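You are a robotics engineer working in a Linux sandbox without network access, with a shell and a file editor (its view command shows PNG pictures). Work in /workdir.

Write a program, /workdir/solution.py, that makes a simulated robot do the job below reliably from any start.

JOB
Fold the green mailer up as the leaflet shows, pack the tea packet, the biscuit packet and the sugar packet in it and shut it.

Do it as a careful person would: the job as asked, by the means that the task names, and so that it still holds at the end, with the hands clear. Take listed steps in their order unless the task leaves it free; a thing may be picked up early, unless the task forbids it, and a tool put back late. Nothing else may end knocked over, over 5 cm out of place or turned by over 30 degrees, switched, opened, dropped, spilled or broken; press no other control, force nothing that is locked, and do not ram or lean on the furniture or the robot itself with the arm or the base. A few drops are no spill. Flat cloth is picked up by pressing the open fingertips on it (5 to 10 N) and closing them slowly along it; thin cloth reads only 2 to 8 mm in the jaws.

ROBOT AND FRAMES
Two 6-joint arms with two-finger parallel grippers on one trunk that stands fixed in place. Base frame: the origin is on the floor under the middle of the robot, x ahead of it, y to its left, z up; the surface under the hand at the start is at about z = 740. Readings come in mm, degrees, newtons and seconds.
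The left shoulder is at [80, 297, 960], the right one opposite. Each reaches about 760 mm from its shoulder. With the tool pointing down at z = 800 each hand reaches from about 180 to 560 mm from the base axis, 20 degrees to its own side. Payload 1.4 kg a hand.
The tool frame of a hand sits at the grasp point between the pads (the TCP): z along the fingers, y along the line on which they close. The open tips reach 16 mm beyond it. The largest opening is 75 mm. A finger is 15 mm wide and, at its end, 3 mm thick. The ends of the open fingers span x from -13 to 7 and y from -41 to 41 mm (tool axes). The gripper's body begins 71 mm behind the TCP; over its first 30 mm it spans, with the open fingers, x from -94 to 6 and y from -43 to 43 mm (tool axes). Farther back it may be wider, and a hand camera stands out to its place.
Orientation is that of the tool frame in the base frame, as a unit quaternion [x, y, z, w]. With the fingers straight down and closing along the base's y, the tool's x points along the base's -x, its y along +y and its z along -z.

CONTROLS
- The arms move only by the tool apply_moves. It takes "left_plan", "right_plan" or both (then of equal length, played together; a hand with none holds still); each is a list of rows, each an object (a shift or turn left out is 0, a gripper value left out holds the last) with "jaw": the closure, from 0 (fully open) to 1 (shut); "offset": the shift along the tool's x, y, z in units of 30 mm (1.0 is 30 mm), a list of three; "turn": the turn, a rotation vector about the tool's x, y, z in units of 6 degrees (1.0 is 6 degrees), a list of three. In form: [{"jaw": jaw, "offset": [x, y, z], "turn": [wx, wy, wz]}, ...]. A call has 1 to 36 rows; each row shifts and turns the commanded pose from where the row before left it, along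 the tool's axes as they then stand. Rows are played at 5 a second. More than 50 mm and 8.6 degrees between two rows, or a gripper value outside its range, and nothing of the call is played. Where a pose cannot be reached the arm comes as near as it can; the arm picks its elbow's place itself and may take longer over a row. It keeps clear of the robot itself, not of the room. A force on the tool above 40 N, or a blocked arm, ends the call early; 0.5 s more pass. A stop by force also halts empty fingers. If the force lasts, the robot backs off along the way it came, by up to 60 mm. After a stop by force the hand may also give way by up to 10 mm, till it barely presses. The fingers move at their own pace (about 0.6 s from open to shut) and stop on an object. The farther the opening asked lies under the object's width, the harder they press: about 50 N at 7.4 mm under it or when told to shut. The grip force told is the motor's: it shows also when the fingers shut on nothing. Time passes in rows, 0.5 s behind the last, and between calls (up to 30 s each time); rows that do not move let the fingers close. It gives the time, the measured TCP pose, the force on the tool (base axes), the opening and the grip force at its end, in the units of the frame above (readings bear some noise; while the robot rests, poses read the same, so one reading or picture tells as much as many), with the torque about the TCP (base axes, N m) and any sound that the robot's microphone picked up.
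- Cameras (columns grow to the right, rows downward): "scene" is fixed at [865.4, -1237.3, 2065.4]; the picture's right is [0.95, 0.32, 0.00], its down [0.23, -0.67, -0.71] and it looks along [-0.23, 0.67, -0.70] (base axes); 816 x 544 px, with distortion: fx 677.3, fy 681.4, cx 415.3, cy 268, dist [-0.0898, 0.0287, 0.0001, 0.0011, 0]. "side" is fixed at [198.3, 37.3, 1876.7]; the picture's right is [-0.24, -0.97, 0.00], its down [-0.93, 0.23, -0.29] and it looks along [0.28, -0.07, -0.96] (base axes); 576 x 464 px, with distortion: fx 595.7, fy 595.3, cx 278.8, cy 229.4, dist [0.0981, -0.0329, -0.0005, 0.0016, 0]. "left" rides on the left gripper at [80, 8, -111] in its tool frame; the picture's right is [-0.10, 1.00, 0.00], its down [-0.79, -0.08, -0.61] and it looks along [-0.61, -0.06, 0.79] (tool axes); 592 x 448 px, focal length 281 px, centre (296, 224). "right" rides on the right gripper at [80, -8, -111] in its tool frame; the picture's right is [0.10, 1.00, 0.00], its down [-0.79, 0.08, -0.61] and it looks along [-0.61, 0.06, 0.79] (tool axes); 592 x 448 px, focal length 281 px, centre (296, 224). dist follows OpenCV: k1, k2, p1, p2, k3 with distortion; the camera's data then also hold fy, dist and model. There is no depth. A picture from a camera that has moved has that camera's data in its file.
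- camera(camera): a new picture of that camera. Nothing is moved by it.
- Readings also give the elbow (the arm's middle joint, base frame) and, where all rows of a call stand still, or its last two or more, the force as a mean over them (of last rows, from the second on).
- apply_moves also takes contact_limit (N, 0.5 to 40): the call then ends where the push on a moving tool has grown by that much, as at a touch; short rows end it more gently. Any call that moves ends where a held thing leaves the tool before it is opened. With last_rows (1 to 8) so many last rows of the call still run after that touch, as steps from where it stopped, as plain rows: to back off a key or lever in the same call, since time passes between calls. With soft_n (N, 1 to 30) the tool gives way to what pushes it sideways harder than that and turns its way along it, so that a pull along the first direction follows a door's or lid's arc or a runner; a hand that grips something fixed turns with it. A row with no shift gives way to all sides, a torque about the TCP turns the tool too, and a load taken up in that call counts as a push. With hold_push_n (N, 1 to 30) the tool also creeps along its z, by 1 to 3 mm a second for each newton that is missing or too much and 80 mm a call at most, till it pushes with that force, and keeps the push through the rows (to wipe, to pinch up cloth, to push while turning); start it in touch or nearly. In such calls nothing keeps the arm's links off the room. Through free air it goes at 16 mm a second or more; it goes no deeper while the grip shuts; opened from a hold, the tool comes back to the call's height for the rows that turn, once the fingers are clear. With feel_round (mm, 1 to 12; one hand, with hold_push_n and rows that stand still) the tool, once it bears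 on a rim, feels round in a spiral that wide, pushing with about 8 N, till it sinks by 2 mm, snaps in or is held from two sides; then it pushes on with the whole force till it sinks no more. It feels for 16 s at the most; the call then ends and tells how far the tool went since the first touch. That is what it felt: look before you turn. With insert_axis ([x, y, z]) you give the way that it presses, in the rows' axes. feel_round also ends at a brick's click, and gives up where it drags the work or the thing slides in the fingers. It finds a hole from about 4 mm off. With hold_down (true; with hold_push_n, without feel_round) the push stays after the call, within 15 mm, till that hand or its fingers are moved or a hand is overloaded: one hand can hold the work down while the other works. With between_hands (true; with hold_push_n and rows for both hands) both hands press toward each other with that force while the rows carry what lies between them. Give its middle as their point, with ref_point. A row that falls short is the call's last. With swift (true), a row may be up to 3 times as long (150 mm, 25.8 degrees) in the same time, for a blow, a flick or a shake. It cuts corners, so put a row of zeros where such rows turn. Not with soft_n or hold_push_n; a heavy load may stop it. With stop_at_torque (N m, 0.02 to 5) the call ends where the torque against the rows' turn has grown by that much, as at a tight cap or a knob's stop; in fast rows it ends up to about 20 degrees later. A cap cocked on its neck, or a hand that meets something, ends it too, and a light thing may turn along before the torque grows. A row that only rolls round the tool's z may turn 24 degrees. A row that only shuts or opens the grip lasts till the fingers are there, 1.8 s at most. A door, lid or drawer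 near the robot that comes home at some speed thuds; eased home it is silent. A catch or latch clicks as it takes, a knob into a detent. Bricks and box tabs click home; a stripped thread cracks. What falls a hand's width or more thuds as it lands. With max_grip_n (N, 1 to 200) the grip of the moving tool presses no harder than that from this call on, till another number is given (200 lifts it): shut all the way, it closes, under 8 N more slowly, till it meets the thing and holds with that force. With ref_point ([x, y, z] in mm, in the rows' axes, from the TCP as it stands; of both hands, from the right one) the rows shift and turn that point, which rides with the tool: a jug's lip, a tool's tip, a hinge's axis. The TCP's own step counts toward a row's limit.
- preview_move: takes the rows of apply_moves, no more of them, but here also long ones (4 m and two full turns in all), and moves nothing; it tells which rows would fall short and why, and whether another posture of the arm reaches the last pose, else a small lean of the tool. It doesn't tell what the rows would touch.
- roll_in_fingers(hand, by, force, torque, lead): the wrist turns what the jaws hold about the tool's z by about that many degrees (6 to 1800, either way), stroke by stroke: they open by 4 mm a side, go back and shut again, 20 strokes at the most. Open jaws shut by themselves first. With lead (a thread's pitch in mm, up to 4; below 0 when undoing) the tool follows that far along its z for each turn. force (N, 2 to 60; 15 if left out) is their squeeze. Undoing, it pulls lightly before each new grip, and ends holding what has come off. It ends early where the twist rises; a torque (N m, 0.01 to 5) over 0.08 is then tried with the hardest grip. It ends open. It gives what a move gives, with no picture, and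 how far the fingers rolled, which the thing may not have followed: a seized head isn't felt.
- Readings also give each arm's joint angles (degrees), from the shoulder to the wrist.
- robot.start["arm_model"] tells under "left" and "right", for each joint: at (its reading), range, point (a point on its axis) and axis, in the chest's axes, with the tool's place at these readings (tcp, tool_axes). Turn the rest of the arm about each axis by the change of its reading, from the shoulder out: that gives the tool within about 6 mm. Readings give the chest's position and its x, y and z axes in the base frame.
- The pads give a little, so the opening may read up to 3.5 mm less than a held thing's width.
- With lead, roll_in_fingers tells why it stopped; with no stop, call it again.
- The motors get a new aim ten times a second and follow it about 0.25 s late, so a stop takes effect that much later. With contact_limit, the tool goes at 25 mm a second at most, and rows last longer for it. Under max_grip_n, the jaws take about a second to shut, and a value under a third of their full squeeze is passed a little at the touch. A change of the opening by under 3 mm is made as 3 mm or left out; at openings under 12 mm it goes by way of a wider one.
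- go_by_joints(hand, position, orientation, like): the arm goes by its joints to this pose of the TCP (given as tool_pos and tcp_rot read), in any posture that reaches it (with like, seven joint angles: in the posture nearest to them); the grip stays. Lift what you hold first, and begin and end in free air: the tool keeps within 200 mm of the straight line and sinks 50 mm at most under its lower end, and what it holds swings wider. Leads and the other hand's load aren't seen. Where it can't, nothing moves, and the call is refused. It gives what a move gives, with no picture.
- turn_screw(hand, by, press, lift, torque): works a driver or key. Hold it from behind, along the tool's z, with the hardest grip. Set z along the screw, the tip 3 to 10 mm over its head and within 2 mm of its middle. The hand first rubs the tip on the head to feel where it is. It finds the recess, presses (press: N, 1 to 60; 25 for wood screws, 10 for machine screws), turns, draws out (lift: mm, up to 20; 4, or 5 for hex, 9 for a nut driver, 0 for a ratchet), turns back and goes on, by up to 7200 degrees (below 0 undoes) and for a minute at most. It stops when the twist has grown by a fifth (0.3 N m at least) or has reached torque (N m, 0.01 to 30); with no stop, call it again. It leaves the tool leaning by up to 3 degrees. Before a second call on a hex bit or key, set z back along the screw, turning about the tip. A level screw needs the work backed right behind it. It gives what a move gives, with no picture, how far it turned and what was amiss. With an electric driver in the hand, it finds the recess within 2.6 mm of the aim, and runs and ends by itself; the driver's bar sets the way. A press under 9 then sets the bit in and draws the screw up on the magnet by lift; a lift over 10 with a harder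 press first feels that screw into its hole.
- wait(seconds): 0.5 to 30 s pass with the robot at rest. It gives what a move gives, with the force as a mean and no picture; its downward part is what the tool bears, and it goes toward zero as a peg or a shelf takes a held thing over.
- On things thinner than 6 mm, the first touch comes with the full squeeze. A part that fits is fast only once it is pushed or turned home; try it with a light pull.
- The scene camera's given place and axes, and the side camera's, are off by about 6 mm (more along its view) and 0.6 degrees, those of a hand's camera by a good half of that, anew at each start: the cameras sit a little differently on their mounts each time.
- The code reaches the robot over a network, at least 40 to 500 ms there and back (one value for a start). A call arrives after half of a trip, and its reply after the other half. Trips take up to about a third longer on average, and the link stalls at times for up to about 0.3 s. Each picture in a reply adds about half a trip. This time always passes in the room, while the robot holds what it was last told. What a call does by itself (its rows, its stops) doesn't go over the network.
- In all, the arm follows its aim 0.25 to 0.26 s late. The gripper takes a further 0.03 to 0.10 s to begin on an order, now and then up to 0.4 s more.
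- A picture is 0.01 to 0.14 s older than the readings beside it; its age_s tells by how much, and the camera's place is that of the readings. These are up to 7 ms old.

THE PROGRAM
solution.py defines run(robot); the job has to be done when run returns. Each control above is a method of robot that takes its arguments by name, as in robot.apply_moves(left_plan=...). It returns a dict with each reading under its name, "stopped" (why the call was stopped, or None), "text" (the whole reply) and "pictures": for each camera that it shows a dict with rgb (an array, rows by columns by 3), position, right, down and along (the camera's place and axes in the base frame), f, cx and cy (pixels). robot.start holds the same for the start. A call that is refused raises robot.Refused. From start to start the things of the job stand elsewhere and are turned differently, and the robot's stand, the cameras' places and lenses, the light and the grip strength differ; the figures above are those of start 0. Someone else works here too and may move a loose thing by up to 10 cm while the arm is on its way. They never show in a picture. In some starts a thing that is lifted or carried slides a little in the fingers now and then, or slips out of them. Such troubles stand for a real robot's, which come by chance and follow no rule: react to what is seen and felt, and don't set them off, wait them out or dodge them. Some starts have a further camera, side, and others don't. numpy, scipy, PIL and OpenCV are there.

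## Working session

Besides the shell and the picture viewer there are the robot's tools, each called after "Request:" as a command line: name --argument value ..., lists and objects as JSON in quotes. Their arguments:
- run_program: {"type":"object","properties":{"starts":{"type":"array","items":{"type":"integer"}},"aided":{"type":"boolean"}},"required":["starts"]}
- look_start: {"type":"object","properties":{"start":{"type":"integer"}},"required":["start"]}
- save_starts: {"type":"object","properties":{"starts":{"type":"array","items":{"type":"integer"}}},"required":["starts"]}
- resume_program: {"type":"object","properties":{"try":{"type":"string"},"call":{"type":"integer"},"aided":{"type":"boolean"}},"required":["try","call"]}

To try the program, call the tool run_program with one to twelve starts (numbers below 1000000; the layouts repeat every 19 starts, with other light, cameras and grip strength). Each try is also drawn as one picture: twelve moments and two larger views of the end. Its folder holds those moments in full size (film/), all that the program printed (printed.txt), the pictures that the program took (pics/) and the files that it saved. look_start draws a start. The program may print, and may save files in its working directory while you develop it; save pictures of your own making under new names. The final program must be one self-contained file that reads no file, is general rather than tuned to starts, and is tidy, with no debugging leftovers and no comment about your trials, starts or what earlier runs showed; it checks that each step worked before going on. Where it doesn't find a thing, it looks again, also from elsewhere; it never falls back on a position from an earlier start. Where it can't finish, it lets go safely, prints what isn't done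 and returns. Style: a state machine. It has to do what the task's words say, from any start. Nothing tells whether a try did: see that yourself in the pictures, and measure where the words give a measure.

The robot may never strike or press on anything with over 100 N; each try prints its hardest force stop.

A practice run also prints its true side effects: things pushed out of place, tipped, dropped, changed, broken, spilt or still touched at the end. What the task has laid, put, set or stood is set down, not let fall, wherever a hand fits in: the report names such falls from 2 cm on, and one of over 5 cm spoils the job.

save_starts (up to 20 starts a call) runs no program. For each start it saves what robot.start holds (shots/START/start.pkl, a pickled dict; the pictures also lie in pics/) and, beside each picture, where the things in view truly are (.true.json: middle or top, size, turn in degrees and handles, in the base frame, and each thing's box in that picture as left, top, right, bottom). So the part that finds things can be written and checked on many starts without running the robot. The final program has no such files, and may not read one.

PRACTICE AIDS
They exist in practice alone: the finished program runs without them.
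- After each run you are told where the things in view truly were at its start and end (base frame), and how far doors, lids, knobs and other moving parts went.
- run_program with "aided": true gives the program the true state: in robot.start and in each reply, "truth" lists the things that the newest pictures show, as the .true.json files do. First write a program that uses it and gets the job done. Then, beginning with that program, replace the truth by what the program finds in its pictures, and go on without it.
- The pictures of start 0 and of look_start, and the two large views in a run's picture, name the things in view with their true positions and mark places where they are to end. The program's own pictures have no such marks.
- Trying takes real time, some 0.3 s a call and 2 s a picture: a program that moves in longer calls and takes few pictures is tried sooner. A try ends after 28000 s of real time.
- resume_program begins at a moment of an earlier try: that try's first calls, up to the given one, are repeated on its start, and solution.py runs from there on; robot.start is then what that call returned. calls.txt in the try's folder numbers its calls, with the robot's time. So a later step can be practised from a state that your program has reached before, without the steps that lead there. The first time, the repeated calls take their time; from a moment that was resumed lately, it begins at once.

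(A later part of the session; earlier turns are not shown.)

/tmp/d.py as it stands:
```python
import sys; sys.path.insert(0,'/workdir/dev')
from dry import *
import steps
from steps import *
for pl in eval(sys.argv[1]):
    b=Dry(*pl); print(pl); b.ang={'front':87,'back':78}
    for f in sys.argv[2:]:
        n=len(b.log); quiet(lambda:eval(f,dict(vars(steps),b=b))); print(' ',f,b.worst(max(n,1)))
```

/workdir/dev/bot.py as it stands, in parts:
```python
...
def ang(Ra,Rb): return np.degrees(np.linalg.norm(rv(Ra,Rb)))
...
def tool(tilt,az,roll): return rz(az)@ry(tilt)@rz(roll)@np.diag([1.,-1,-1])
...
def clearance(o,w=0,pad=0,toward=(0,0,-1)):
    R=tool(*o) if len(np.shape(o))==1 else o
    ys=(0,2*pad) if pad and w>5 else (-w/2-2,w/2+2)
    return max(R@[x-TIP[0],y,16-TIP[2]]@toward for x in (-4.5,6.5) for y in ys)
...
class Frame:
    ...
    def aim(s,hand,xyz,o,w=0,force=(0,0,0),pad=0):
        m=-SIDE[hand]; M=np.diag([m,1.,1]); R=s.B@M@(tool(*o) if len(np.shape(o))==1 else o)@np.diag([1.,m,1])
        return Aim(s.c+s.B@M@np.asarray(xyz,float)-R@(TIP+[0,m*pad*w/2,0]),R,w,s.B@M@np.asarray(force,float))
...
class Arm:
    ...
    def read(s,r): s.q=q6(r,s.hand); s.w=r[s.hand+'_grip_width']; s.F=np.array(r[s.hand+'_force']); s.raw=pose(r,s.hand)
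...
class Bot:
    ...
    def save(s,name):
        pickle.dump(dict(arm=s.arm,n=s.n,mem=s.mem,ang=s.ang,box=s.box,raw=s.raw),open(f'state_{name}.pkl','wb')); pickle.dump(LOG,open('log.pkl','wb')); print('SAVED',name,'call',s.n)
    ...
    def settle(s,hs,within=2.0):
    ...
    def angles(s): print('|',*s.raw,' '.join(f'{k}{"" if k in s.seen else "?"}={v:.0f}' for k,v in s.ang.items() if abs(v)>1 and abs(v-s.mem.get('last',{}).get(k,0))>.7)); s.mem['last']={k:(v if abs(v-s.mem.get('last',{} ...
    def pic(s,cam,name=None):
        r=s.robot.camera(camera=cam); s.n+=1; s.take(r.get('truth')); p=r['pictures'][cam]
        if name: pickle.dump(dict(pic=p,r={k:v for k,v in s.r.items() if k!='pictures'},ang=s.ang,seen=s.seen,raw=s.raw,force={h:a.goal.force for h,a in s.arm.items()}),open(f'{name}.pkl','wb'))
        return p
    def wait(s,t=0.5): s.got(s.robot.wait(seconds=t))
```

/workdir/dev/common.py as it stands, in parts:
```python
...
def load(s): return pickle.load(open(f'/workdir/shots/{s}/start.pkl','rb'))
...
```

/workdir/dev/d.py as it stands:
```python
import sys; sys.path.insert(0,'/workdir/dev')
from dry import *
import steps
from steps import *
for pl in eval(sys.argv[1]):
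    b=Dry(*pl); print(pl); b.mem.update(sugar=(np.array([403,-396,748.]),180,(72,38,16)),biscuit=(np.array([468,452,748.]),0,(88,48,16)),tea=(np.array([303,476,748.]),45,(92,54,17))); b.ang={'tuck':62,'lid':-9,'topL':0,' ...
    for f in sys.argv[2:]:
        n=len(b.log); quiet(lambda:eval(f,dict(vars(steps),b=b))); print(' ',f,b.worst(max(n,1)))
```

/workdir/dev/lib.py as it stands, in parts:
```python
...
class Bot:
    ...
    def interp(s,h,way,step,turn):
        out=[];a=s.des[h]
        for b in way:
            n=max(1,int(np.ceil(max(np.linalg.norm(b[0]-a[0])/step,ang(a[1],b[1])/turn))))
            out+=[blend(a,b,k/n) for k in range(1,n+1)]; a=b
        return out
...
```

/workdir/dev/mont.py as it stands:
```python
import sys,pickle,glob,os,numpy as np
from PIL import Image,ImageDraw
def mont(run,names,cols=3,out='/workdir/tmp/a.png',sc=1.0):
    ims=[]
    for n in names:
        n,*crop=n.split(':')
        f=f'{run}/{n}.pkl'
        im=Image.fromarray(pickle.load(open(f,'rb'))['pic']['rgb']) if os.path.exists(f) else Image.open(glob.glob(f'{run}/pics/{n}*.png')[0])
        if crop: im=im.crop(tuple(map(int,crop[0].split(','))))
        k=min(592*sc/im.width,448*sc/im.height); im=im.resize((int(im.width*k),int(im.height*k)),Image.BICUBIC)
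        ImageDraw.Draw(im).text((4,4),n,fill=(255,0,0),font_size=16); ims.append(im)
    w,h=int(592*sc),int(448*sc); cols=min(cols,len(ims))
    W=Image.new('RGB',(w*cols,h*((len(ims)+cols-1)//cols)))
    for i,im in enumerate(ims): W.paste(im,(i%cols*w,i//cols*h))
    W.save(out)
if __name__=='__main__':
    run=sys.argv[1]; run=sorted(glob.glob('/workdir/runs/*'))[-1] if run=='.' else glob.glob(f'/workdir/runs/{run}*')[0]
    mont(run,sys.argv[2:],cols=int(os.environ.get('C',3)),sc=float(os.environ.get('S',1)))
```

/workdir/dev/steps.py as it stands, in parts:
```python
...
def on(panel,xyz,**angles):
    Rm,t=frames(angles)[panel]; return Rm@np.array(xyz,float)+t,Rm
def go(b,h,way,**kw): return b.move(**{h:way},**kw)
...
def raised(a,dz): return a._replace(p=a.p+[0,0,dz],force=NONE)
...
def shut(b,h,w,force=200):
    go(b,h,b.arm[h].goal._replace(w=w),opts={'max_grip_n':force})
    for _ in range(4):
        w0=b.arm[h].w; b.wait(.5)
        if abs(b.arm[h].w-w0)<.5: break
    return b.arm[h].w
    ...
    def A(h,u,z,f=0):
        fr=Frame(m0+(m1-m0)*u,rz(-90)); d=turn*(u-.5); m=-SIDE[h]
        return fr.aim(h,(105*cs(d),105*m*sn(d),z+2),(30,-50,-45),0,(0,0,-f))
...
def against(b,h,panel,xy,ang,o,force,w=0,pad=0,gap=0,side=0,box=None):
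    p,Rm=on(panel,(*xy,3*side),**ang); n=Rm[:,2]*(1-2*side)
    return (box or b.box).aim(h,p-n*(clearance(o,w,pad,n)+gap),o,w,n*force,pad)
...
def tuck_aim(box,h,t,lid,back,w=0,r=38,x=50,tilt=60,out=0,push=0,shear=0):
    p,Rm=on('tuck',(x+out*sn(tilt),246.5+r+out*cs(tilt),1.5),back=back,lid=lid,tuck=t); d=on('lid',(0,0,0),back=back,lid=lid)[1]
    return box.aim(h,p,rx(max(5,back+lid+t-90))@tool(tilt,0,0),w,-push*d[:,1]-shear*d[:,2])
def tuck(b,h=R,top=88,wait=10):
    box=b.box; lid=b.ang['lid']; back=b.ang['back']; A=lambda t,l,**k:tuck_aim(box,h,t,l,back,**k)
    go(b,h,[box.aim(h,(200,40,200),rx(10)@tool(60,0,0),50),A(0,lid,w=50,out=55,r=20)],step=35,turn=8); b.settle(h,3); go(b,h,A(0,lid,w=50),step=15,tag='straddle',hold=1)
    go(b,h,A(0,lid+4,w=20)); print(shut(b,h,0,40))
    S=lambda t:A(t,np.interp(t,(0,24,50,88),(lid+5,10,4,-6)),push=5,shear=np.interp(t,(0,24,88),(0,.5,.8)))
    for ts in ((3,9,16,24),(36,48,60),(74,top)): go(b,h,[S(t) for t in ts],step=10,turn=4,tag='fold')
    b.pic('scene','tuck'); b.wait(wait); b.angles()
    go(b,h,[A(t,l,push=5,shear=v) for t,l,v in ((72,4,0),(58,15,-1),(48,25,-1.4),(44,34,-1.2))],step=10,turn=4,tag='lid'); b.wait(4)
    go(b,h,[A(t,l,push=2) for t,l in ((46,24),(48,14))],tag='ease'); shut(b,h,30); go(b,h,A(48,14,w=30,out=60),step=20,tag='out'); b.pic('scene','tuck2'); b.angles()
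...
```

Request:
resume_program --try "065_start12" --call 379 --aided true

```text
start 12: the program ran to its end; ended at 850 s after 41 calls; force stops 0; side effects: none; picture: runs/067_start12/film.png
truly, at the start (base frame, mm): green mailer middle [408.0, 50.0, 741.0], turned -90.0 degrees; tea packet middle [303.0, 476.0, 748.0], turned 45.0 degrees; green mailer inside top [412.0, 50.0, 743.0], turned -90.0 degrees; biscuit packet middle [433.0, 354.0, 748.0], turned -27.0 degrees; sugar packet middle [297.0, -202.0, 748.0], turned -116.0 degrees; green mailer right front ear middle [314.0, -67.0, 741.0], turned to -0.0 degrees (shut 90.0, open 0.0); green mailer front wall middle [313.0, 49.0, 741.0], turned to -0.0 degrees (shut 90.0, open 0.0); green mailer right outer wall middle [408.0, -80.0, 741.0], turned to -0.0 degrees (shut 90.0, open 0.0); green mailer left inner wall middle [407.0, 259.0, 741.0], turned to 0.0 degrees (shut 90.0, open 0.0); green mailer right wall top middle [408.0, -120.0, 741.0], turned to 0.0 degrees (shut 90.0, open 0.0); green mailer left wall top middle [407.0, 220.0, 741.0], turned to 0.0 degrees (shut 90.0, open 0.0); green mailer left front ear middle [313.0, 166.0, 741.0], turned to -0.0 degrees (shut 90.0, open 0.0); green mailer right inner wall middle [408.0, -159.0, 741.0], turned to 0.0 degrees (shut 90.0, open 0.0); green mailer left outer wall middle [407.0, 180.0, 741.0], turned to -0.0 degrees (shut 90.0, open 0.0); green mailer right back ear middle [502.0, -66.0, 741.0], turned to 0.0 degrees (shut 90.0, open 0.0); green mailer back wall middle [503.0, 50.0, 741.0], turned to -0.0 degrees (shut 90.0, open 0.0)
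truly, at the end (base frame, mm): green mailer middle [439.0, 1.0, 741.0], turned -87.0 degrees; tea packet middle [440.0, 4.0, 751.0], turned 2.0 degrees; biscuit packet middle [442.0, 2.0, 768.0], turned 4.0 degrees; sugar packet middle [438.0, -1.0, 784.0], turned -175.0 degrees; green mailer tuck flap middle [369.0, -3.0, 873.0], turned to 42.6 degrees (shut 90.0, open 0.0); green mailer lid middle [449.0, 2.0, 846.0], turned to 55.3 degrees (shut 90.0, open 0.0); green mailer right lid wing middle [439.0, -79.0, 824.0], turned to 95.2 degrees (shut 90.0, open 0.0); green mailer front wall middle [381.0, -2.0, 778.0], turned to 91.0 degrees (shut 90.0, open 0.0); green mailer right wall top middle [444.0, -89.0, 815.0], turned to 89.2 degrees (shut 90.0, open 0.0); green mailer left lid wing middle [429.0, 81.0, 824.0], turned to 94.2 degrees (shut 90.0, open 0.0); green mailer right inner wall middle [444.0, -85.0, 779.0], turned to 90.2 degrees (shut 90.0, open 0.0); green mailer left wall top middle [434.0, 91.0, 815.0], turned to 77.3 degrees (shut 90.0, open 0.0); green mailer right outer wall middle [445.0, -92.0, 778.0], turned to 89.6 degrees (shut 90.0, open 0.0); green mailer left outer wall middle [433.0, 94.0, 778.0], turned to 89.8 degrees (shut 90.0, open 0.0); green mailer back wall middle [497.0, 5.0, 778.0], turned to 91.0 degrees (shut 90.0, open 0.0)
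truly, parts that move: green mailer right front ear turns from 90 (shut) to 0 (open) degrees: -0 at the start, -0 to -0 on the way, -0 at the end; green mailer front wall turns from 90 (shut) to 0 (open) degrees: -0 at the start, -0 to 91.1 on the way, 91 at the end; green mailer right outer wall turns from 90 (shut) to 0 (open) degrees: -0 at the start, -0 to 89.6 on the way, 89.6 at the end; green mailer left inner wall turns from 90 (shut) to 0 (open) degrees: 0 at the start, 0 to 102 on the way, 102 at the end; green mailer right wall top turns from 90 (shut) to 0 (open) degrees: 0 at the start, 0 to 89.3 on the way, 89.2 at the end; green mailer left wall top turns from 90 (shut) to 0 (open) degrees: 0 at the start, 0 to 77.6 on the way, 77.3 at the end; green mailer left front ear turns from 90 (shut) to 0 (open) degrees: -0 at the start, -0 to 89.6 on the way, 89.6 at the end; green mailer right inner wall turns from 90 (shut) to 0 (open) degrees: 0 at the start, 0 to 90.2 on the way, 90.2 at the end
381 straddle r at[ 50.2  65.4 225.4] e[ 0.2 -0.4 -1.5] F[0.7 4.  0.3] w49 | [415.0, -3.0, 741.0] -87.0 0 lid=-2
2.4
385 fold r at[ 51.8  21.2 219.9] e[0.8 0.8 0.7] F[1.2 1.3 6.1] w2 | [415.0, -2.0, 741.0] -87.0 0 lid=10 tuck=23
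386 fold r at[ 50.8  23.6 207.6] e[ 0.9 -0.8  0. ] F[ 1.7 -0.2  5.7] w2 | [416.0, -3.0, 743.0] -87.0 1 lid=5 tuck=57
387 fold r at[ 52.3  30.9 193.8] e[ 1.4 -2.8 -0.2] F[ 0.9 -0.2  5. ] w2 | [417.0, -2.0, 746.0] -87.0 4 topL=78 lid=4 tuck=82
| [417.0, -2.0, 745.0] -87.0 3 lid=2
390 lid r at[ 51.5 -35.4 181.5] e[1.8 2.7 3. ] F[0.5 2.7 5.2] w2 | [414.0, -4.0, 741.0] -88.0 0 back=91 lid=28 tuck=50
392 ease r at[ 53.4   4.2 204.9] e[3.3 2.1 0.7] F[ 0.  -1.7  1.1] w2 | [414.0, -3.0, 741.0] -88.0 0 lid=11 tuck=51
395 out r at[104.  -22.7 217.7] e[ 1.6  0.6 -0.9] F[-1.4  2.9 -0.3] w30 | [414.0, -3.0, 741.0] -88.0 0 lid=12 tuck=48
| [414.0, -3.0, 741.0] -88.0 0 
SAVED t call 396
398 on tuck r at[ 11.   34.  215.3] e[ 1.   0.1 -1.5] F[-0.1  4.4  1.2] w72 | [414.0, -3.0, 741.0] -88.0 0 lid=13
399 lead r at[  9.2 -22.3 151.3] e[-0.8 -0.9  2.2] F[ 1.4 -3.4  2. ] w72 | [414.0, -3.0, 741.0] -88.0 0 lid=34 tuck=68
401 wedge r at[  8.6 -30.7 141.7] e[-1.4 -4.2 -0.5] F[-1.5  3.6  1.8] w64 | [415.0, -3.0, 741.0] -88.0 0 lid=43 tuck=67
403 wedge r at[  8.5 -35.2 132.6] e[-1.4 -8.5 -2.2] F[-0.   1.8  1.7] w58 | [415.0, -3.0, 741.0] -88.0 0 lid=50 tuck=70
405 wedge r at[  8.8 -43.4 125. ] e[-1.2 -7.3 -3.4] F[-1.7  2.4  1.4] w55 | [425.0, -2.0, 741.0] -87.0 0 lid=56
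407 wedge r at[  9.4 -48.9 116.9] e[-1.3 -8.6 -5.8] F[-1.7  2.3  0.3] w47 | [431.0, -1.0, 741.0] -87.0 0 lid=63 tuck=68
409 lower r at[  8.2 -56.9 103.1] e[-2.2 -6.4 -4.8] F[-1.5  2.2 -0.4] w47 | [434.0, -1.0, 741.0] -87.0 0 innerL=102 lid=71 tuck=66
411 lower r at[  9.4 -62.5  91.8] e[-1.8 -4.8 -1.8] F[0.  0.  3.9] w47 | [437.0, 0.0, 741.0] -87.0 0 lid=77 tuck=64
413 open r at[ 10.2 -67.7  82.2] e[-0.9 -4.9 -2.1] F[-0.1  0.8  3. ] w70 | [437.0, 0.0, 741.0] -87.0 0 lid=79 tuck=59
415 shut r at[ 10.9 -75.7  69.2] e[1.5 2.8 2.9] F[ 1.  -4.1 13.6] w70 | [438.0, 0.0, 741.0] -86.0 0 front=91 lid=87 tuck=38
| [439.0, 1.0, 741.0] -86.0 0 tuck=34
418 off r at[ 13.3 -78.4 156.9] e[1.6 1.  0.6] F[-1.2  0.8 -1.3] w70 | [439.0, 1.0, 741.0] -87.0 0 lid=55 tuck=43
| [439.0, 1.0, 741.0] -87.0 0
```

```bash
cd /workdir; python3 - <<'EOF'
s=open('/workdir/dev/steps.py').read()
s=s[:s.index("def tuck(b")]
s+='''def tuck(b,h=R,top=94,wait=20):
    box=b.box; lid=b.ang['lid']; back=b.ang['back']; A=lambda t,l,**k:tuck_aim(box,h,t,l,back,**k)
    go(b,h,[box.aim(h,(200,40,200),rx(10)@tool(60,0,0),50),A(0,lid,w=50,out=55,r=20)],step=35,turn=8); b.settle(h,3); go(b,h,A(0,lid,w=50),step=15,tag='straddle',hold=1)
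    go(b,h,A(0,lid+4,w=20)); print(shut(b,h,0,40))
    S=lambda t:A(t,np.interp(t,(0,24,50,94),(lid+5,10,4,-9)),push=5,shear=np.interp(t,(0,24,88),(0,.5,.8)))
    for ts in ((3,9,16,24),(36,48,60),(72,83,top)): go(b,h,[S(t) for t in ts],step=10,turn=4,tag='fold')
    b.pic('scene','tuck'); b.wait(wait); b.angles()
    go(b,h,[A(t,l,push=2) for t,l in ((80,-5),(66,-3),(54,-2))],tag='ease'); shut(b,h,30); go(b,h,A(54,-2,w=30,out=60),step=20,tag='out'); b.pic('scene','tuck2'); b.angles()
def close(b,h=R,x=10,r=46,rb=32):
    box=b.box; back=90.5; t0=b.ang['tuck']; l0=b.ang['lid']+b.ang['back']-90.5
    def S(lid,t,lean,w,f,gap=0):
        a=against(b,h,'tuck',(x,246.5+r),dict(back=back,lid=lid,tuck=t),rx(lean)@tool(np.interp(t,(55,100),(54,45)),0,0),0,w,1,gap,box=box); return a._replace(force=np.array([0,0,-f]))
    def W(lid,t=111,opening=0,lean=None,push=None):
        p,Rl=on('lid',(x,246.5-rb,0),back=back,lid=lid); d=p-on('tuck',(x,246.5+r,0),back=back,lid=lid,tuck=t)[0]; lean=np.degrees(np.arctan2(d[2],d[1])) if lean is None else lean
        o=rx(lean)@tool(np.interp(lid,(8,40),(45,38)),0,0); w=opening or np.linalg.norm(d)+2; n=Rl[:,2]
        return box.aim(h,p-n*clearance(o,w,-1,n),o,w,np.interp(lid,(8,22,35),(.5,2,1.3))*n-np.interp(lid,(25,45,65),(4.5,2.5,1))*Rl[:,1] if push is None else (0,0,-push),-1)
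    a=S(l0,t0,8,72,0,20)
    go(b,h,[a._replace(p=a.p+box.B@[-SIDE[h]*70,0,0]),a],step=30,turn=8,opts={'max_grip_n':10}); b.settle(h,3)
    go(b,h,S(l0,t0,8,72,0),tag='on tuck')
    for ks in (((l0+5,t0+4,6,72,1),(l0+10,t0+12,3,72,2)),((l0+12,76,0,72,2.6),(l0+10,88,-4,66,3)),((l0+8,100,-8,57,3.2),)): go(b,h,[S(*k) for k in ks],step=6,tag='fold'); b.pic('scene',f'c{ks[-1][1]:.0f}')
    go(b,h,W(l0+8),step=5,tag='wedge',hold=2); b.pic('scene','c1')
    for lids in ((16,24),(32,40),(48,56),(65,)): go(b,h,[W(l) for l in lids],step=7,turn=4,tag='lower'); b.pic('scene',f'l{lids[-1]}')
    go(b,h,[W(67,opening=50,lean=32,push=1.5),W(70,opening=60,lean=15,push=2)],step=6,tag='open'); b.pic('scene','c2')
    P=lambda lid,f:W(lid,opening=70,lean=12,push=f)
    go(b,h,[P(76,2),P(83,3),P(90,4),P(90,10)],step=6,tag='shut'); b.pic('scene','c3'); b.wait(30); b.angles()
    go(b,h,[P(90,0),raised(P(90,0),90)],tag='off'); b.wait(3); b.pic('scene','c4'); b.angles(); b.save('c')
'''
open('/workdir/dev/steps.py','w').write(s)
EOF
python3 dev/d.py "[(415,-2,-88),(390,10,-95)]" "(rest(b,L),rest(b,R))" "tuck(b)" "b.ang.update(lid=0,tuck=54,back=90) or close(b)"
```

```text
(415, -2, -88)
  (rest(b,L),rest(b,R)) joint 15@1go:9  board 99@1go:9  leaf 99@1go:9  hands 99@1go:9  dp 2@1go:9  
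  tuck(b) joint 13@2go:9  board 93@8fold  leaf 99@2go:9  hands 99@2go:9  dp 44@7fold  
  b.ang.update(lid=0,tuck=54,back=90) or close(b) joint 27@17wedge  board 71@21lower  leaf 99@12go:9  hands 99@12go:9  dp 61@23shut  
(390, 10, -95)
  (rest(b,L),rest(b,R)) joint 15@1go:9  board 99@1go:9  leaf 99@1go:9  hands 99@1go:9  dp 2@1go:9  
  tuck(b) joint 13@8fold  board 63@8fold  leaf 99@2go:9  hands 99@2go:9  dp 44@7fold  
  b.ang.update(lid=0,tuck=54,back=90) or close(b) joint 29@21lower  board 53@21lower  leaf 99@12go:9  hands 99@12go:9  dp 62@23shut  
```

Request:
resume_program --try "065_start12" --call 379 --aided true

```text
start 12: the program ran to its end; ended at 856 s after 42 calls; force stops 0; side effects: none; picture: runs/068_start12/film.png
truly, at the start (base frame, mm): green mailer middle [408.0, 50.0, 741.0], turned -90.0 degrees; tea packet middle [303.0, 476.0, 748.0], turned 45.0 degrees; green mailer inside top [412.0, 50.0, 743.0], turned -90.0 degrees; biscuit packet middle [433.0, 354.0, 748.0], turned -27.0 degrees; sugar packet middle [297.0, -202.0, 748.0], turned -116.0 degrees; green mailer right front ear middle [314.0, -67.0, 741.0], turned to -0.0 degrees (shut 90.0, open 0.0); green mailer front wall middle [313.0, 49.0, 741.0], turned to -0.0 degrees (shut 90.0, open 0.0); green mailer right outer wall middle [408.0, -80.0, 741.0], turned to -0.0 degrees (shut 90.0, open 0.0); green mailer left inner wall middle [407.0, 259.0, 741.0], turned to 0.0 degrees (shut 90.0, open 0.0); green mailer right wall top middle [408.0, -120.0, 741.0], turned to 0.0 degrees (shut 90.0, open 0.0); green mailer left wall top middle [407.0, 220.0, 741.0], turned to 0.0 degrees (shut 90.0, open 0.0); green mailer left front ear middle [313.0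, 166.0, 741.0], turned to -0.0 degrees (shut 90.0, open 0.0); green mailer right inner wall middle [408.0, -159.0, 741.0], turned to 0.0 degrees (shut 90.0, open 0.0); green mailer left outer wall middle [407.0, 180.0, 741.0], turned to -0.0 degrees (shut 90.0, open 0.0); green mailer right back ear middle [502.0, -66.0, 741.0], turned to 0.0 degrees (shut 90.0, open 0.0); green mailer back wall middle [503.0, 50.0, 741.0], turned to -0.0 degrees (shut 90.0, open 0.0)
truly, at the end (base frame, mm): green mailer middle [418.0, -4.0, 741.0], turned -88.0 degrees; tea packet middle [421.0, 0.0, 751.0], turned 0.0 degrees; biscuit packet middle [423.0, -3.0, 768.0], turned 3.0 degrees; sugar packet middle [419.0, -5.0, 784.0], turned -177.0 degrees; green mailer lid middle [418.0, -4.0, 812.0], turned to 91.3 degrees (shut 90.0, open 0.0); green mailer right wall top middle [421.0, -94.0, 815.0], turned to 89.2 degrees (shut 90.0, open 0.0); green mailer front wall middle [358.0, -6.0, 778.0], turned to 89.3 degrees (shut 90.0, open 0.0); green mailer tuck flap middle [361.0, -6.0, 777.0], turned to 88.3 degrees (shut 90.0, open 0.0); green mailer right lid wing middle [422.0, -83.0, 785.0], turned to 95.2 degrees (shut 90.0, open 0.0); green mailer left wall top middle [414.0, 86.0, 815.0], turned to 77.5 degrees (shut 90.0, open 0.0); green mailer right inner wall middle [421.0, -90.0, 779.0], turned to 90.2 degrees (shut 90.0, open 0.0); green mailer right outer wall middle [421.0, -97.0, 778.0], turned to 89.6 degrees (shut 90.0, open 0.0); green mailer left lid wing middle [416.0, 76.0, 785.0], turned to 94.3 degrees (shut 90.0, open 0.0); green mailer left inner wall middle [414.0, 83.0, 780.0], turned to 101.9 degrees (shut 90.0, open 0.0); green mailer back wall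 middle [476.0, -1.0, 778.0], turned to 91.0 degrees (shut 90.0, open 0.0); green mailer left outer wall middle [414.0, 90.0, 778.0], turned to 89.7 degrees (shut 90.0, open 0.0)
truly, parts that move: green mailer right front ear turns from 90 (shut) to 0 (open) degrees: -0 at the start, -0 to -0 on the way, -0 at the end; green mailer front wall turns from 90 (shut) to 0 (open) degrees: -0 at the start, -0 to 90.1 on the way, 89.3 at the end; green mailer right outer wall turns from 90 (shut) to 0 (open) degrees: -0 at the start, -0 to 89.6 on the way, 89.6 at the end; green mailer left inner wall turns from 90 (shut) to 0 (open) degrees: 0 at the start, 0 to 101.9 on the way, 101.9 at the end; green mailer right wall top turns from 90 (shut) to 0 (open) degrees: 0 at the start, 0 to 89.3 on the way, 89.2 at the end; green mailer left wall top turns from 90 (shut) to 0 (open) degrees: 0 at the start, 0 to 77.6 on the way, 77.5 at the end; green mailer left front ear turns from 90 (shut) to 0 (open) degrees: -0 at the start, -0 to 89.5 on the way, 89.5 at the end; green mailer right inner wall turns from 90 (shut) to 0 (open) degrees: 0 at the start, 0 to 90.2 on the way, 90.2 at the end
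381 straddle r at[ 50.2  65.4 225.4] e[ 0.2 -0.4 -1.5] F[0.7 4.  0.3] w49 | [415.0, -3.0, 741.0] -87.0 0 lid=-2
2.4
385 fold r at[ 51.6  21.6 219.6] e[1.6 1.1 0.4] F[1.7 1.9 6. ] w2 | [415.0, -3.0, 741.0] -87.0 0 lid=10 tuck=23
386 fold r at[ 51.4  25.5 207.5] e[ 1.4 -0.7 -0.3] F[ 2.3 -0.3  5.9] w2 | [415.0, -3.0, 743.0] -87.0 2 lid=5 tuck=57
387 fold r at[ 54.8  38.1 190.8] e[ 3.9 -2.2 -0.3] F[ 0.5 -2.5  5.1] w2 | [416.0, -2.0, 748.0] -87.0 6 topL=78 lid=3 tuck=88
| [417.0, -2.0, 747.0] -87.0 5 lid=2
390 ease r at[ 54.4  35.2 213.3] e[1.4 0.7 0.7] F[ 0.6 -0.1  0.2] w2 | [416.0, 0.0, 741.0] -87.0 0 lid=-1 tuck=54
393 out r at[104.8   9.1 228.7] e[ 0.9 -2.  -2.6] F[-1.1  2.3 -0.3] w30 | [416.0, -1.0, 741.0] -87.0 0 tuck=52
| [416.0, -1.0, 741.0] -87.0 0 
SAVED t call 394
   settle r [-0.4  4.4  1.7]
397 on tuck r at[ 11.4  62.6 227.6] e[ 1.4 -1.4 -0.5] F[0.4 4.7 0.8] w72 | [416.0, -1.0, 741.0] -87.0 0 
398 fold r at[ 11.6  32.8 206.1] e[ 1.6 -1.3 -3.6] F[0.3 3.5 1.6] w72 | [416.0, -1.0, 741.0] -87.0 0 back=91 lid=10 tuck=64
400 fold r at[  9.8  21.1 183.2] e[-0.2 -5.4 -2.7] F[ 0.9 -4.5  1.7] w66 | [416.0, -1.0, 741.0] -87.0 0 lid=12 tuck=81
402 fold r at[  9.4  20.  175. ] e[-0.6 -6.6 -1.2] F[ 2.  -5.5  1.4] w56 | [416.0, -1.0, 741.0] -87.0 0 lid=13 tuck=88
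404 wedge r at[ 11.5  16.9 158.9] e[ 1.5 -9.9 -3.7] F[ 0.7 -6.2  3.5] w51 | [416.0, -1.0, 741.0] -87.0 0 lid=16 tuck=104
406 lower r at[  8.9  -6.  142.8] e[-1.1 -8.  -6.4] F[-1.7  3.1  3.1] w50 | [416.0, -1.0, 741.0] -87.0 0 lid=32 tuck=109
408 lower r at[  8.2 -21.9 126.6] e[-1.8 -5.5 -4.1] F[-1.6  2.3  1.8] w50 | [416.0, -1.0, 741.0] -87.0 0 lid=45
410 lower r at[  8.6 -34.6 107.5] e[-2.8 -2.8 -0.4] F[ 0.7 -1.5  3.8] w50 | [419.0, 0.0, 741.0] -88.0 0 lid=58 tuck=108
412 lower r at[  8.2 -41.6  96.7] e[-3.4 -1.4  2.9] F[-1.  -0.   3.4] w50 | [423.0, 1.0, 741.0] -87.0 0 lid=64 tuck=106
414 open r at[ 12.6 -45.7 103.6] e[1.9 7.  4.5] F[ 0.6 -1.7  1.8] w60 | [422.0, 0.0, 741.0] -87.0 0 lid=65 tuck=106
416 shut r at[  9.8 -57.3  68.3] e[ 1.8  2.8 -4.1] F[0.2 1.6 5.6] w70 | [418.0, -4.0, 741.0] -88.0 0 front=89 lid=91 tuck=88
| [418.0, -4.0, 741.0] -88.0 0 
419 off r at[  7.6 -59.5 165.8] e[-0.4  0.7  3.4] F[ 0.1  0.3 -1.5] w70 | [418.0, -4.0, 741.0] -88.0 0 innerL=102
| [418.0, -4.0, 741.0] -88.0 0 
SAVED c call 421
```

```bash
cd /workdir; C=3 S=0.8 python3 dev/mont.py . c1:340,130,580,320 l40:340,130,580,320 l65:340,130,580,320 c2:340,130,580,320 c3:340,130,580,320 c4:340,130,580,320
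```

```text
(no output)
```

View /workdir/tmp/a.png

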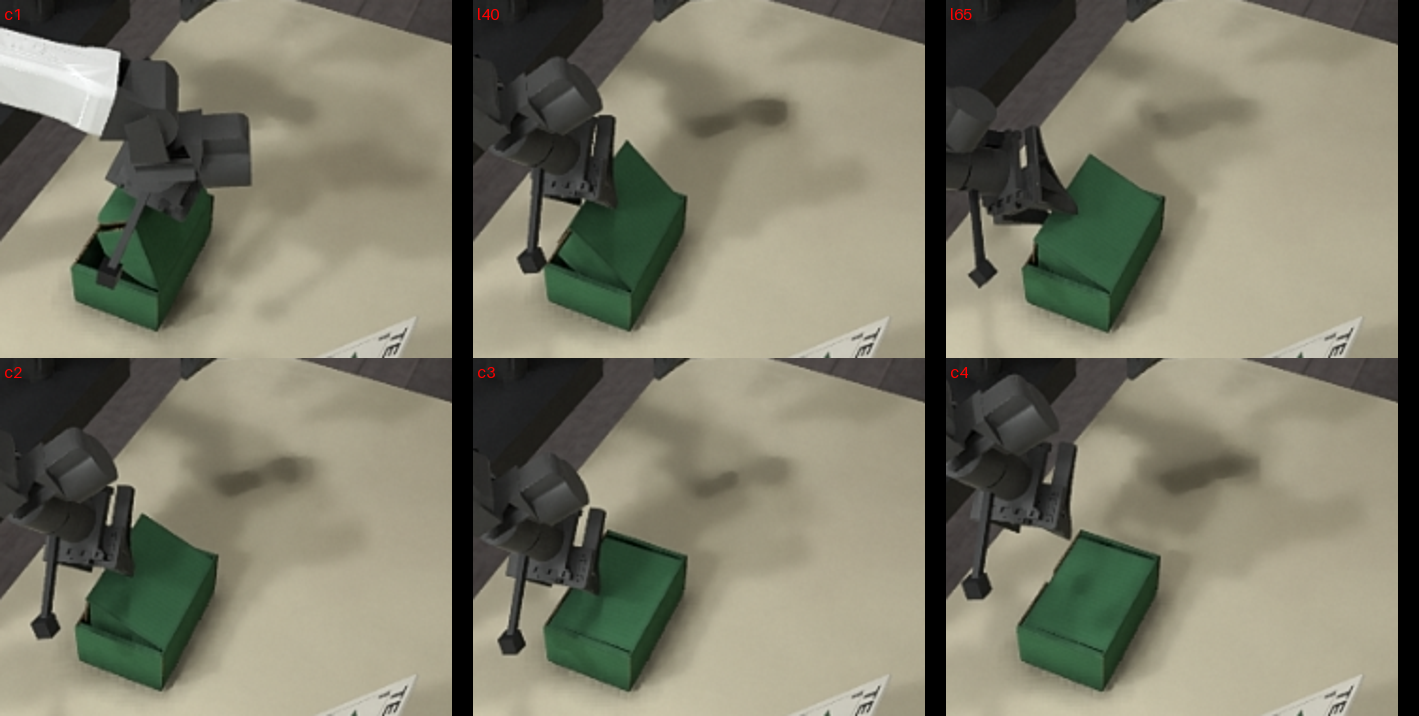

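```bash
cd /workdir; cp dev/steps.py tmp/steps_v1.py; cp dev/bot.py tmp/bot_v1.py; python3 - <<'EOF'
import pickle,numpy as np
from PIL import Image,ImageDraw
W=Image.new('RGB',(408*4,272*5))
for s in range(19):
    r=pickle.load(open(f'shots/{s}/start.pkl','rb')); p=r['pictures']['scene']; q=r['pictures'].get('side')
    print(s,np.round(p['position']),round(p['f']),p['rgb'].shape,np.round(q['position']),round(q['f']),q['rgb'].shape,r['pictures']['left']['f'],r['pictures']['left']['rgb'].shape,r['pictures']['left'].get('dist'),r['chest position'])
    im=Image.fromarray(p['rgb']).resize((408,272),Image.LANCZOS); ImageDraw.Draw(im).text((4,4),str(s),fill=(255,0,0),font_size=18); W.paste(im,(s%4*408,s//4*272))
W.save('tmp/a.png')
print(r.keys(),p.keys())
EOF
```

```text
0 [  865. -1237.  2065.] 677 (544, 816, 3) [ 198.   37. 1877.] 596 (464, 576, 3) 280.9 (448, 592, 3) None [0.1, 0.1, 960.0]
1 [ 208. -630. 1706.] 646 (544, 816, 3) [ 100.  257. 1882.] 451 (464, 576, 3) 280.9 (448, 592, 3) None [0.1, 0.0, 960.0]
2 [  99. -702. 1411.] 637 (544, 816, 3) [ 329.   21. 1826.] 368 (464, 576, 3) 280.9 (448, 592, 3) None [-0.1, 0.1, 960.0]
3 [ 803. -482. 1700.] 436 (544, 816, 3) [  61.   48. 1836.] 489 (464, 576, 3) 280.9 (448, 592, 3) None [0.1, 0.2, 960.0]
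4 [ 125. -613. 1720.] 561 (544, 816, 3) [ -41.  100. 2218.] 616 (464, 576, 3) 280.9 (448, 592, 3) None [-0.1, -0.1, 960.0]
5 [ 156. -689. 1557.] 576 (544, 816, 3) [ 274.  -48. 1832.] 484 (464, 576, 3) 280.9 (448, 592, 3) None [-0.2, 0.1, 960.0]
6 [  41. -872. 1392.] 677 (544, 816, 3) [ 177.  -81. 1866.] 478 (464, 576, 3) 280.9 (448, 592, 3) None [0.0, -0.1, 959.8]
7 [ 161. -797. 1410.] 646 (544, 816, 3) [ 290.  -90. 2219.] 577 (464, 576, 3) 280.9 (448, 592, 3) None [-0.0, 0.2, 960.0]
8 [ 579.  826. 1536.] 525 (544, 816, 3) [ 101.   74. 1888.] 431 (464, 576, 3) 280.9 (448, 592, 3) None [0.1, -0.1, 959.8]
9 [ 277. -873. 1412.] 626 (544, 816, 3) [ 820.  -24. 1880.] 464 (464, 576, 3) 280.9 (448, 592, 3) None [0.1, 0.1, 959.9]
10 [-1.000e+00 -1.540e+02  1.894e+03] 616 (544, 816, 3) [ 651.    9. 1894.] 467 (464, 576, 3) 280.9 (448, 592, 3) None [0.0, -0.0, 960.1]
11 [ 711.  461. 1648.] 557 (544, 816, 3) [ 160. -756. 1648.] 447 (464, 576, 3) 280.9 (448, 592, 3) None [0.1, 0.1, 960.0]
12 [ 738. -618. 1623.] 426 (544, 816, 3) [ -66.  263. 2190.] 576 (464, 576, 3) 280.9 (448, 592, 3) None [0.0, -0.0, 960.2]
13 [  -28. -1039.  1627.] 677 (544, 816, 3) [ 847.   49. 1857.] 419 (464, 576, 3) 280.9 (448, 592, 3) None [-0.0, 0.1, 960.0]
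14 [ 322. -802. 1541.] 654 (544, 816, 3) [ 754.  -12. 1898.] 425 (464, 576, 3) 280.9 (448, 592, 3) None [0.1, 0.1, 960.1]
15 [ 241. -788. 1541.] 585 (544, 816, 3) [-120.  136. 2223.] 616 (464, 576, 3) 280.9 (448, 592, 3) None [0.0, 0.1, 960.0]
16 [ 351.  764. 1508.] 468 (544, 816, 3) [ -75. -120. 2129.] 579 (464, 576, 3) 280.9 (448, 592, 3) None [0.2, 0.1, 960.1]
17 [ 192. -957. 1953.] 677 (544, 816, 3) [ 244. -124. 1878.] 558 (464, 576, 3) 280.9 (448, 592, 3) None [-0.0, 0.0, 960.0]
18 [   59. -1082.  1811.] 677 (544, 816, 3) [ 660.   10. 1860.] 453 (464, 576, 3) 280.9 (448, 592, 3) None [0.0, -0.1, 959.9]
dict_keys(['stopped', 'text', 't', 'left_tool_pos', 'left_tcp_rot', 'left_force', 'left_torque', 'left_grip_width', 'left_grasp_force', 'left_joint angles', 'left_elbow', 'right_tool_pos', 'right_tcp_rot', 'right_force', 'right_torque', 'right_grip_width', 'right_grasp_force', 'right_joint angles', 'right_elbow', 'chest position', 'chest axes', 'pictures', 'arm_model']) dict_keys(['position', 'right', 'down', 'along', 'f', 'cx', 'cy', 'fy', 'dist', 'model', 'age_s', 'rgb'])
```

View /workdir/tmp/a.png

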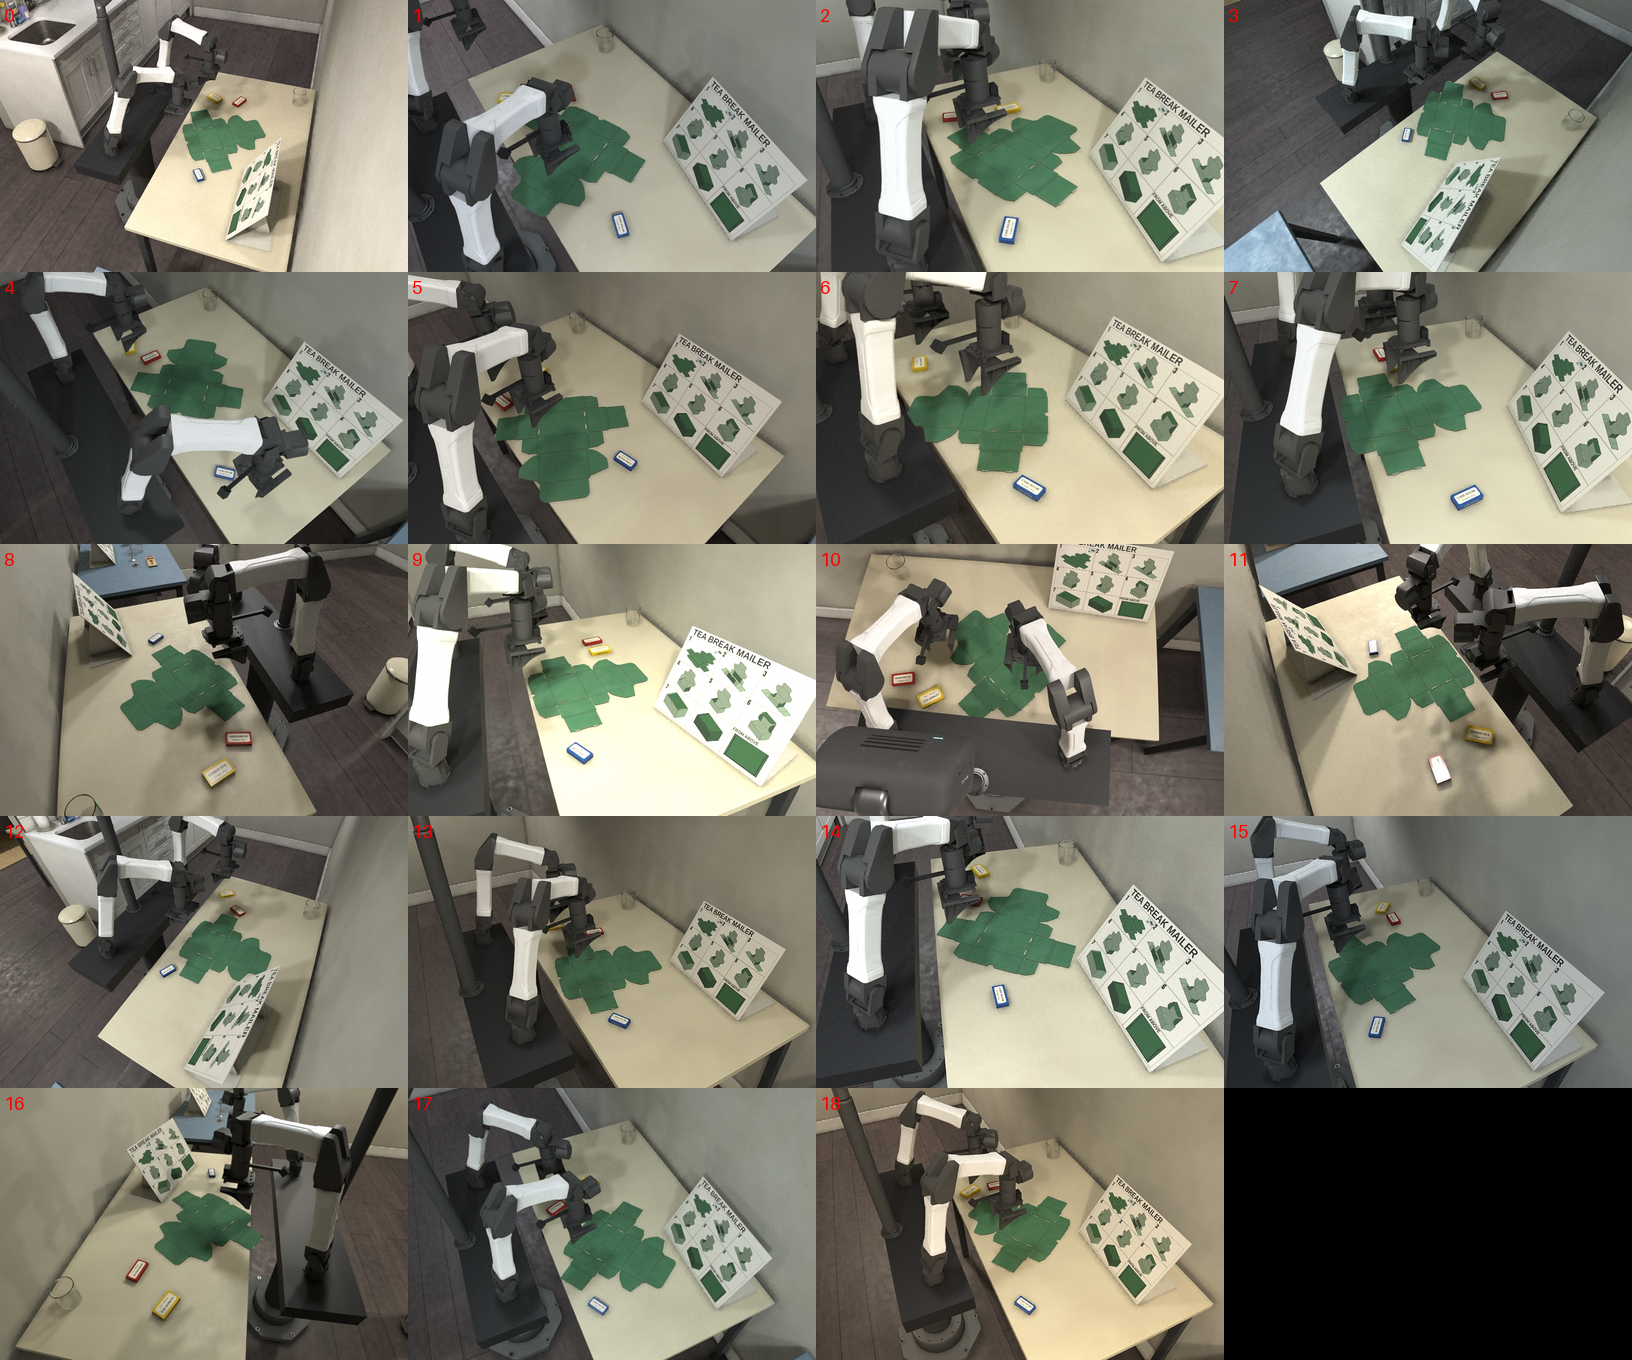

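```bash
cd /workdir; ls runs/017*/ | head -40; cat dev/calfit2.py; cat shots/12/pics/*left*.true.json | head -c 1500; ls shots/12/pics
```

```text
runs/017_start12/:
calls.txt
film
film.png
l0.pkl
l1.pkl
l10.pkl
l11.pkl
l12.pkl
l13.pkl
l14.pkl
l15.pkl
l16.pkl
l17.pkl
l18.pkl
l19.pkl
l2.pkl
l20.pkl
l21.pkl
l22.pkl
l23.pkl
l24.pkl
l25.pkl
l3.pkl
l4.pkl
l5.pkl
l6.pkl
l7.pkl
l8.pkl
l9.pkl
log.pkl
pics
printed.txt
r0.pkl
r1.pkl
r10.pkl
r11.pkl
r12.pkl
r13.pkl
r14.pkl
import sys,pickle; sys.path.insert(0,'/workdir/dev')
from lib import *
from scipy.optimize import least_squares
np.set_printoptions(precision=2)
D=pickle.load(open('/workdir/tmp/cal.pkl','rb'))
def grav(h,q):
    def U(q):
        p,R,pts,B=fk(h,q,True); return 9.81e-3*(1.5*(pts[0][2]+pts[1][2])/2+1.0*(pts[1][2]+pts[2][2])/2+.45*pts[3][2]+1.0*(p+R@[-30,0,-110])[2])
    return -np.array([(U(q+np.eye(6)[j]*1e-3)-U(q))/np.radians(1e-3) for j in range(6)])
for key,L in D.items():
    h=key[1]
    for d in L:
        d['q']=q6(d['r'],h); d['g']=grav(h,d['q']); p0,R0=pose(d['r'],h); d['loc']=(R0.T@(d['cam'][0]-p0),R0.T@d['cam'][1])
    for name,m in (('cam',[1]*12+[0]*12),('flex',[1]*18+[0]*6),('lash',[1]*24)):
        m=np.array(m,bool); sig=np.r_[[2]*6,[5]*3,[1]*3,[2]*6,[1]*6]
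        def res(y):
            x=np.zeros(24); x[m]=y; o=[]
            for d in L:
                p,R=fk(h,d['q']+x[:6]+x[12:18]*d['g']+x[18:]*np.tanh(d['g']/.1)); pc=p+R@(d['loc'][0]+x[6:9]); Rc=R@rotv(np.radians(x[9:12]))@d['loc'][1]
                tp=Rc.T@(p+R@[0,0,16]-pc)
                o+=list(pc+Rc@tp-d['true'][0]-d['true'][1]@tp)+list(rv(Rc,d['true'][1])*200)
            return np.r_[o,y/sig[m]*.5]
        s=least_squares(res,np.zeros(m.sum()),loss='soft_l1',f_scale=1.5); x=np.zeros(24); x[m]=s.x
        print(key,name,'rms',np.sqrt(np.mean(s.fun[:6*len(L)].reshape(-1,6)**2,0)),'dq',x[:6],'cam',x[6:12],'flex',x[12:18] if m[12] else '',x[18:] if m[18] else '')
    print(np.array([d['g'] for d in L]).min(0),np.array([d['g'] for d in L]).max(0))
{"time_s": 0.0, "things": [{"name": "green mailer", "centre": [408.0, 50.0, 741.0], "size": [186.0, 118.0, 3.0], "yaw": -90.0, "tilt": 0, "foot_top_z": [740.0, 743.0], "box": [17, 144, 192, 236]}, {"name": "tea packet", "centre": [303.0, 476.0, 748.0], "size": [92.0, 54.0, 17.0], "yaw": 45.0, "tilt": 0, "foot_top_z": [740.0, 757.0], "box": [389, 4, 490, 113]}, {"name": "green mailer inside", "top": [412.0, 50.0, 743.0], "size": [142.0, 91.0], "yaw": -90.0}, {"name": "biscuit packet", "centre": [433.0, 354.0, 748.0], "size": [88.0, 48.0, 16.0], "yaw": -27.0, "tilt": 0, "foot_top_z": [740.0, 756.0], "box": [304, 148, 363, 216]}, {"name": "sugar packet", "centre": [297.0, -202.0, 748.0], "size": [72.0, 38.0, 16.0], "yaw": -116.0, "tilt": 0, "foot_top_z": [740.0, 756.0]}, {"name": "green mailer right front ear", "centre": [314.0, -67.0, 741.0], "handles": [[318.0, -87.0, 741.0]], "moves": "turns", "axis": [-1.0, 0.0, 0.0], "pivot": [312.0, -40.0, 741.0], "now": -0.0, "shut_open": [90.0, 0.0], "box": [0, 142, 18, 166]}, {"name":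 "green mailer front wall", "centre": [313.0, 49.0, 741.0], "moves": "turns", "axis": [0.0, 1.0, 0.0], "pivot": [349.0, 50.0, 741.0], "now": -0.0, "shut_open": [90.0, 0.0], "box": [0, 82, 156, 166]}, {"name": "green mailer right outer wall", "centre": [408.0, -80.0, 741.0], "moves": "turns", "axis": [-1.0, 0.0, 0.0], "pivot": [408.0, -44.0, 741.0], "now": -0.0, "shut_open": [90.0, 0.0], "box": [0, 165, 74, 242]}, {"name": "green mailer left inner wall", "ce000_left.json
000_left.png
000_left.true.json
000_right.json
000_right.png
000_right.true.json
000_scene.json
000_scene.png
000_scene.true.json
000_side.json
000_side.png
000_side.true.json
```

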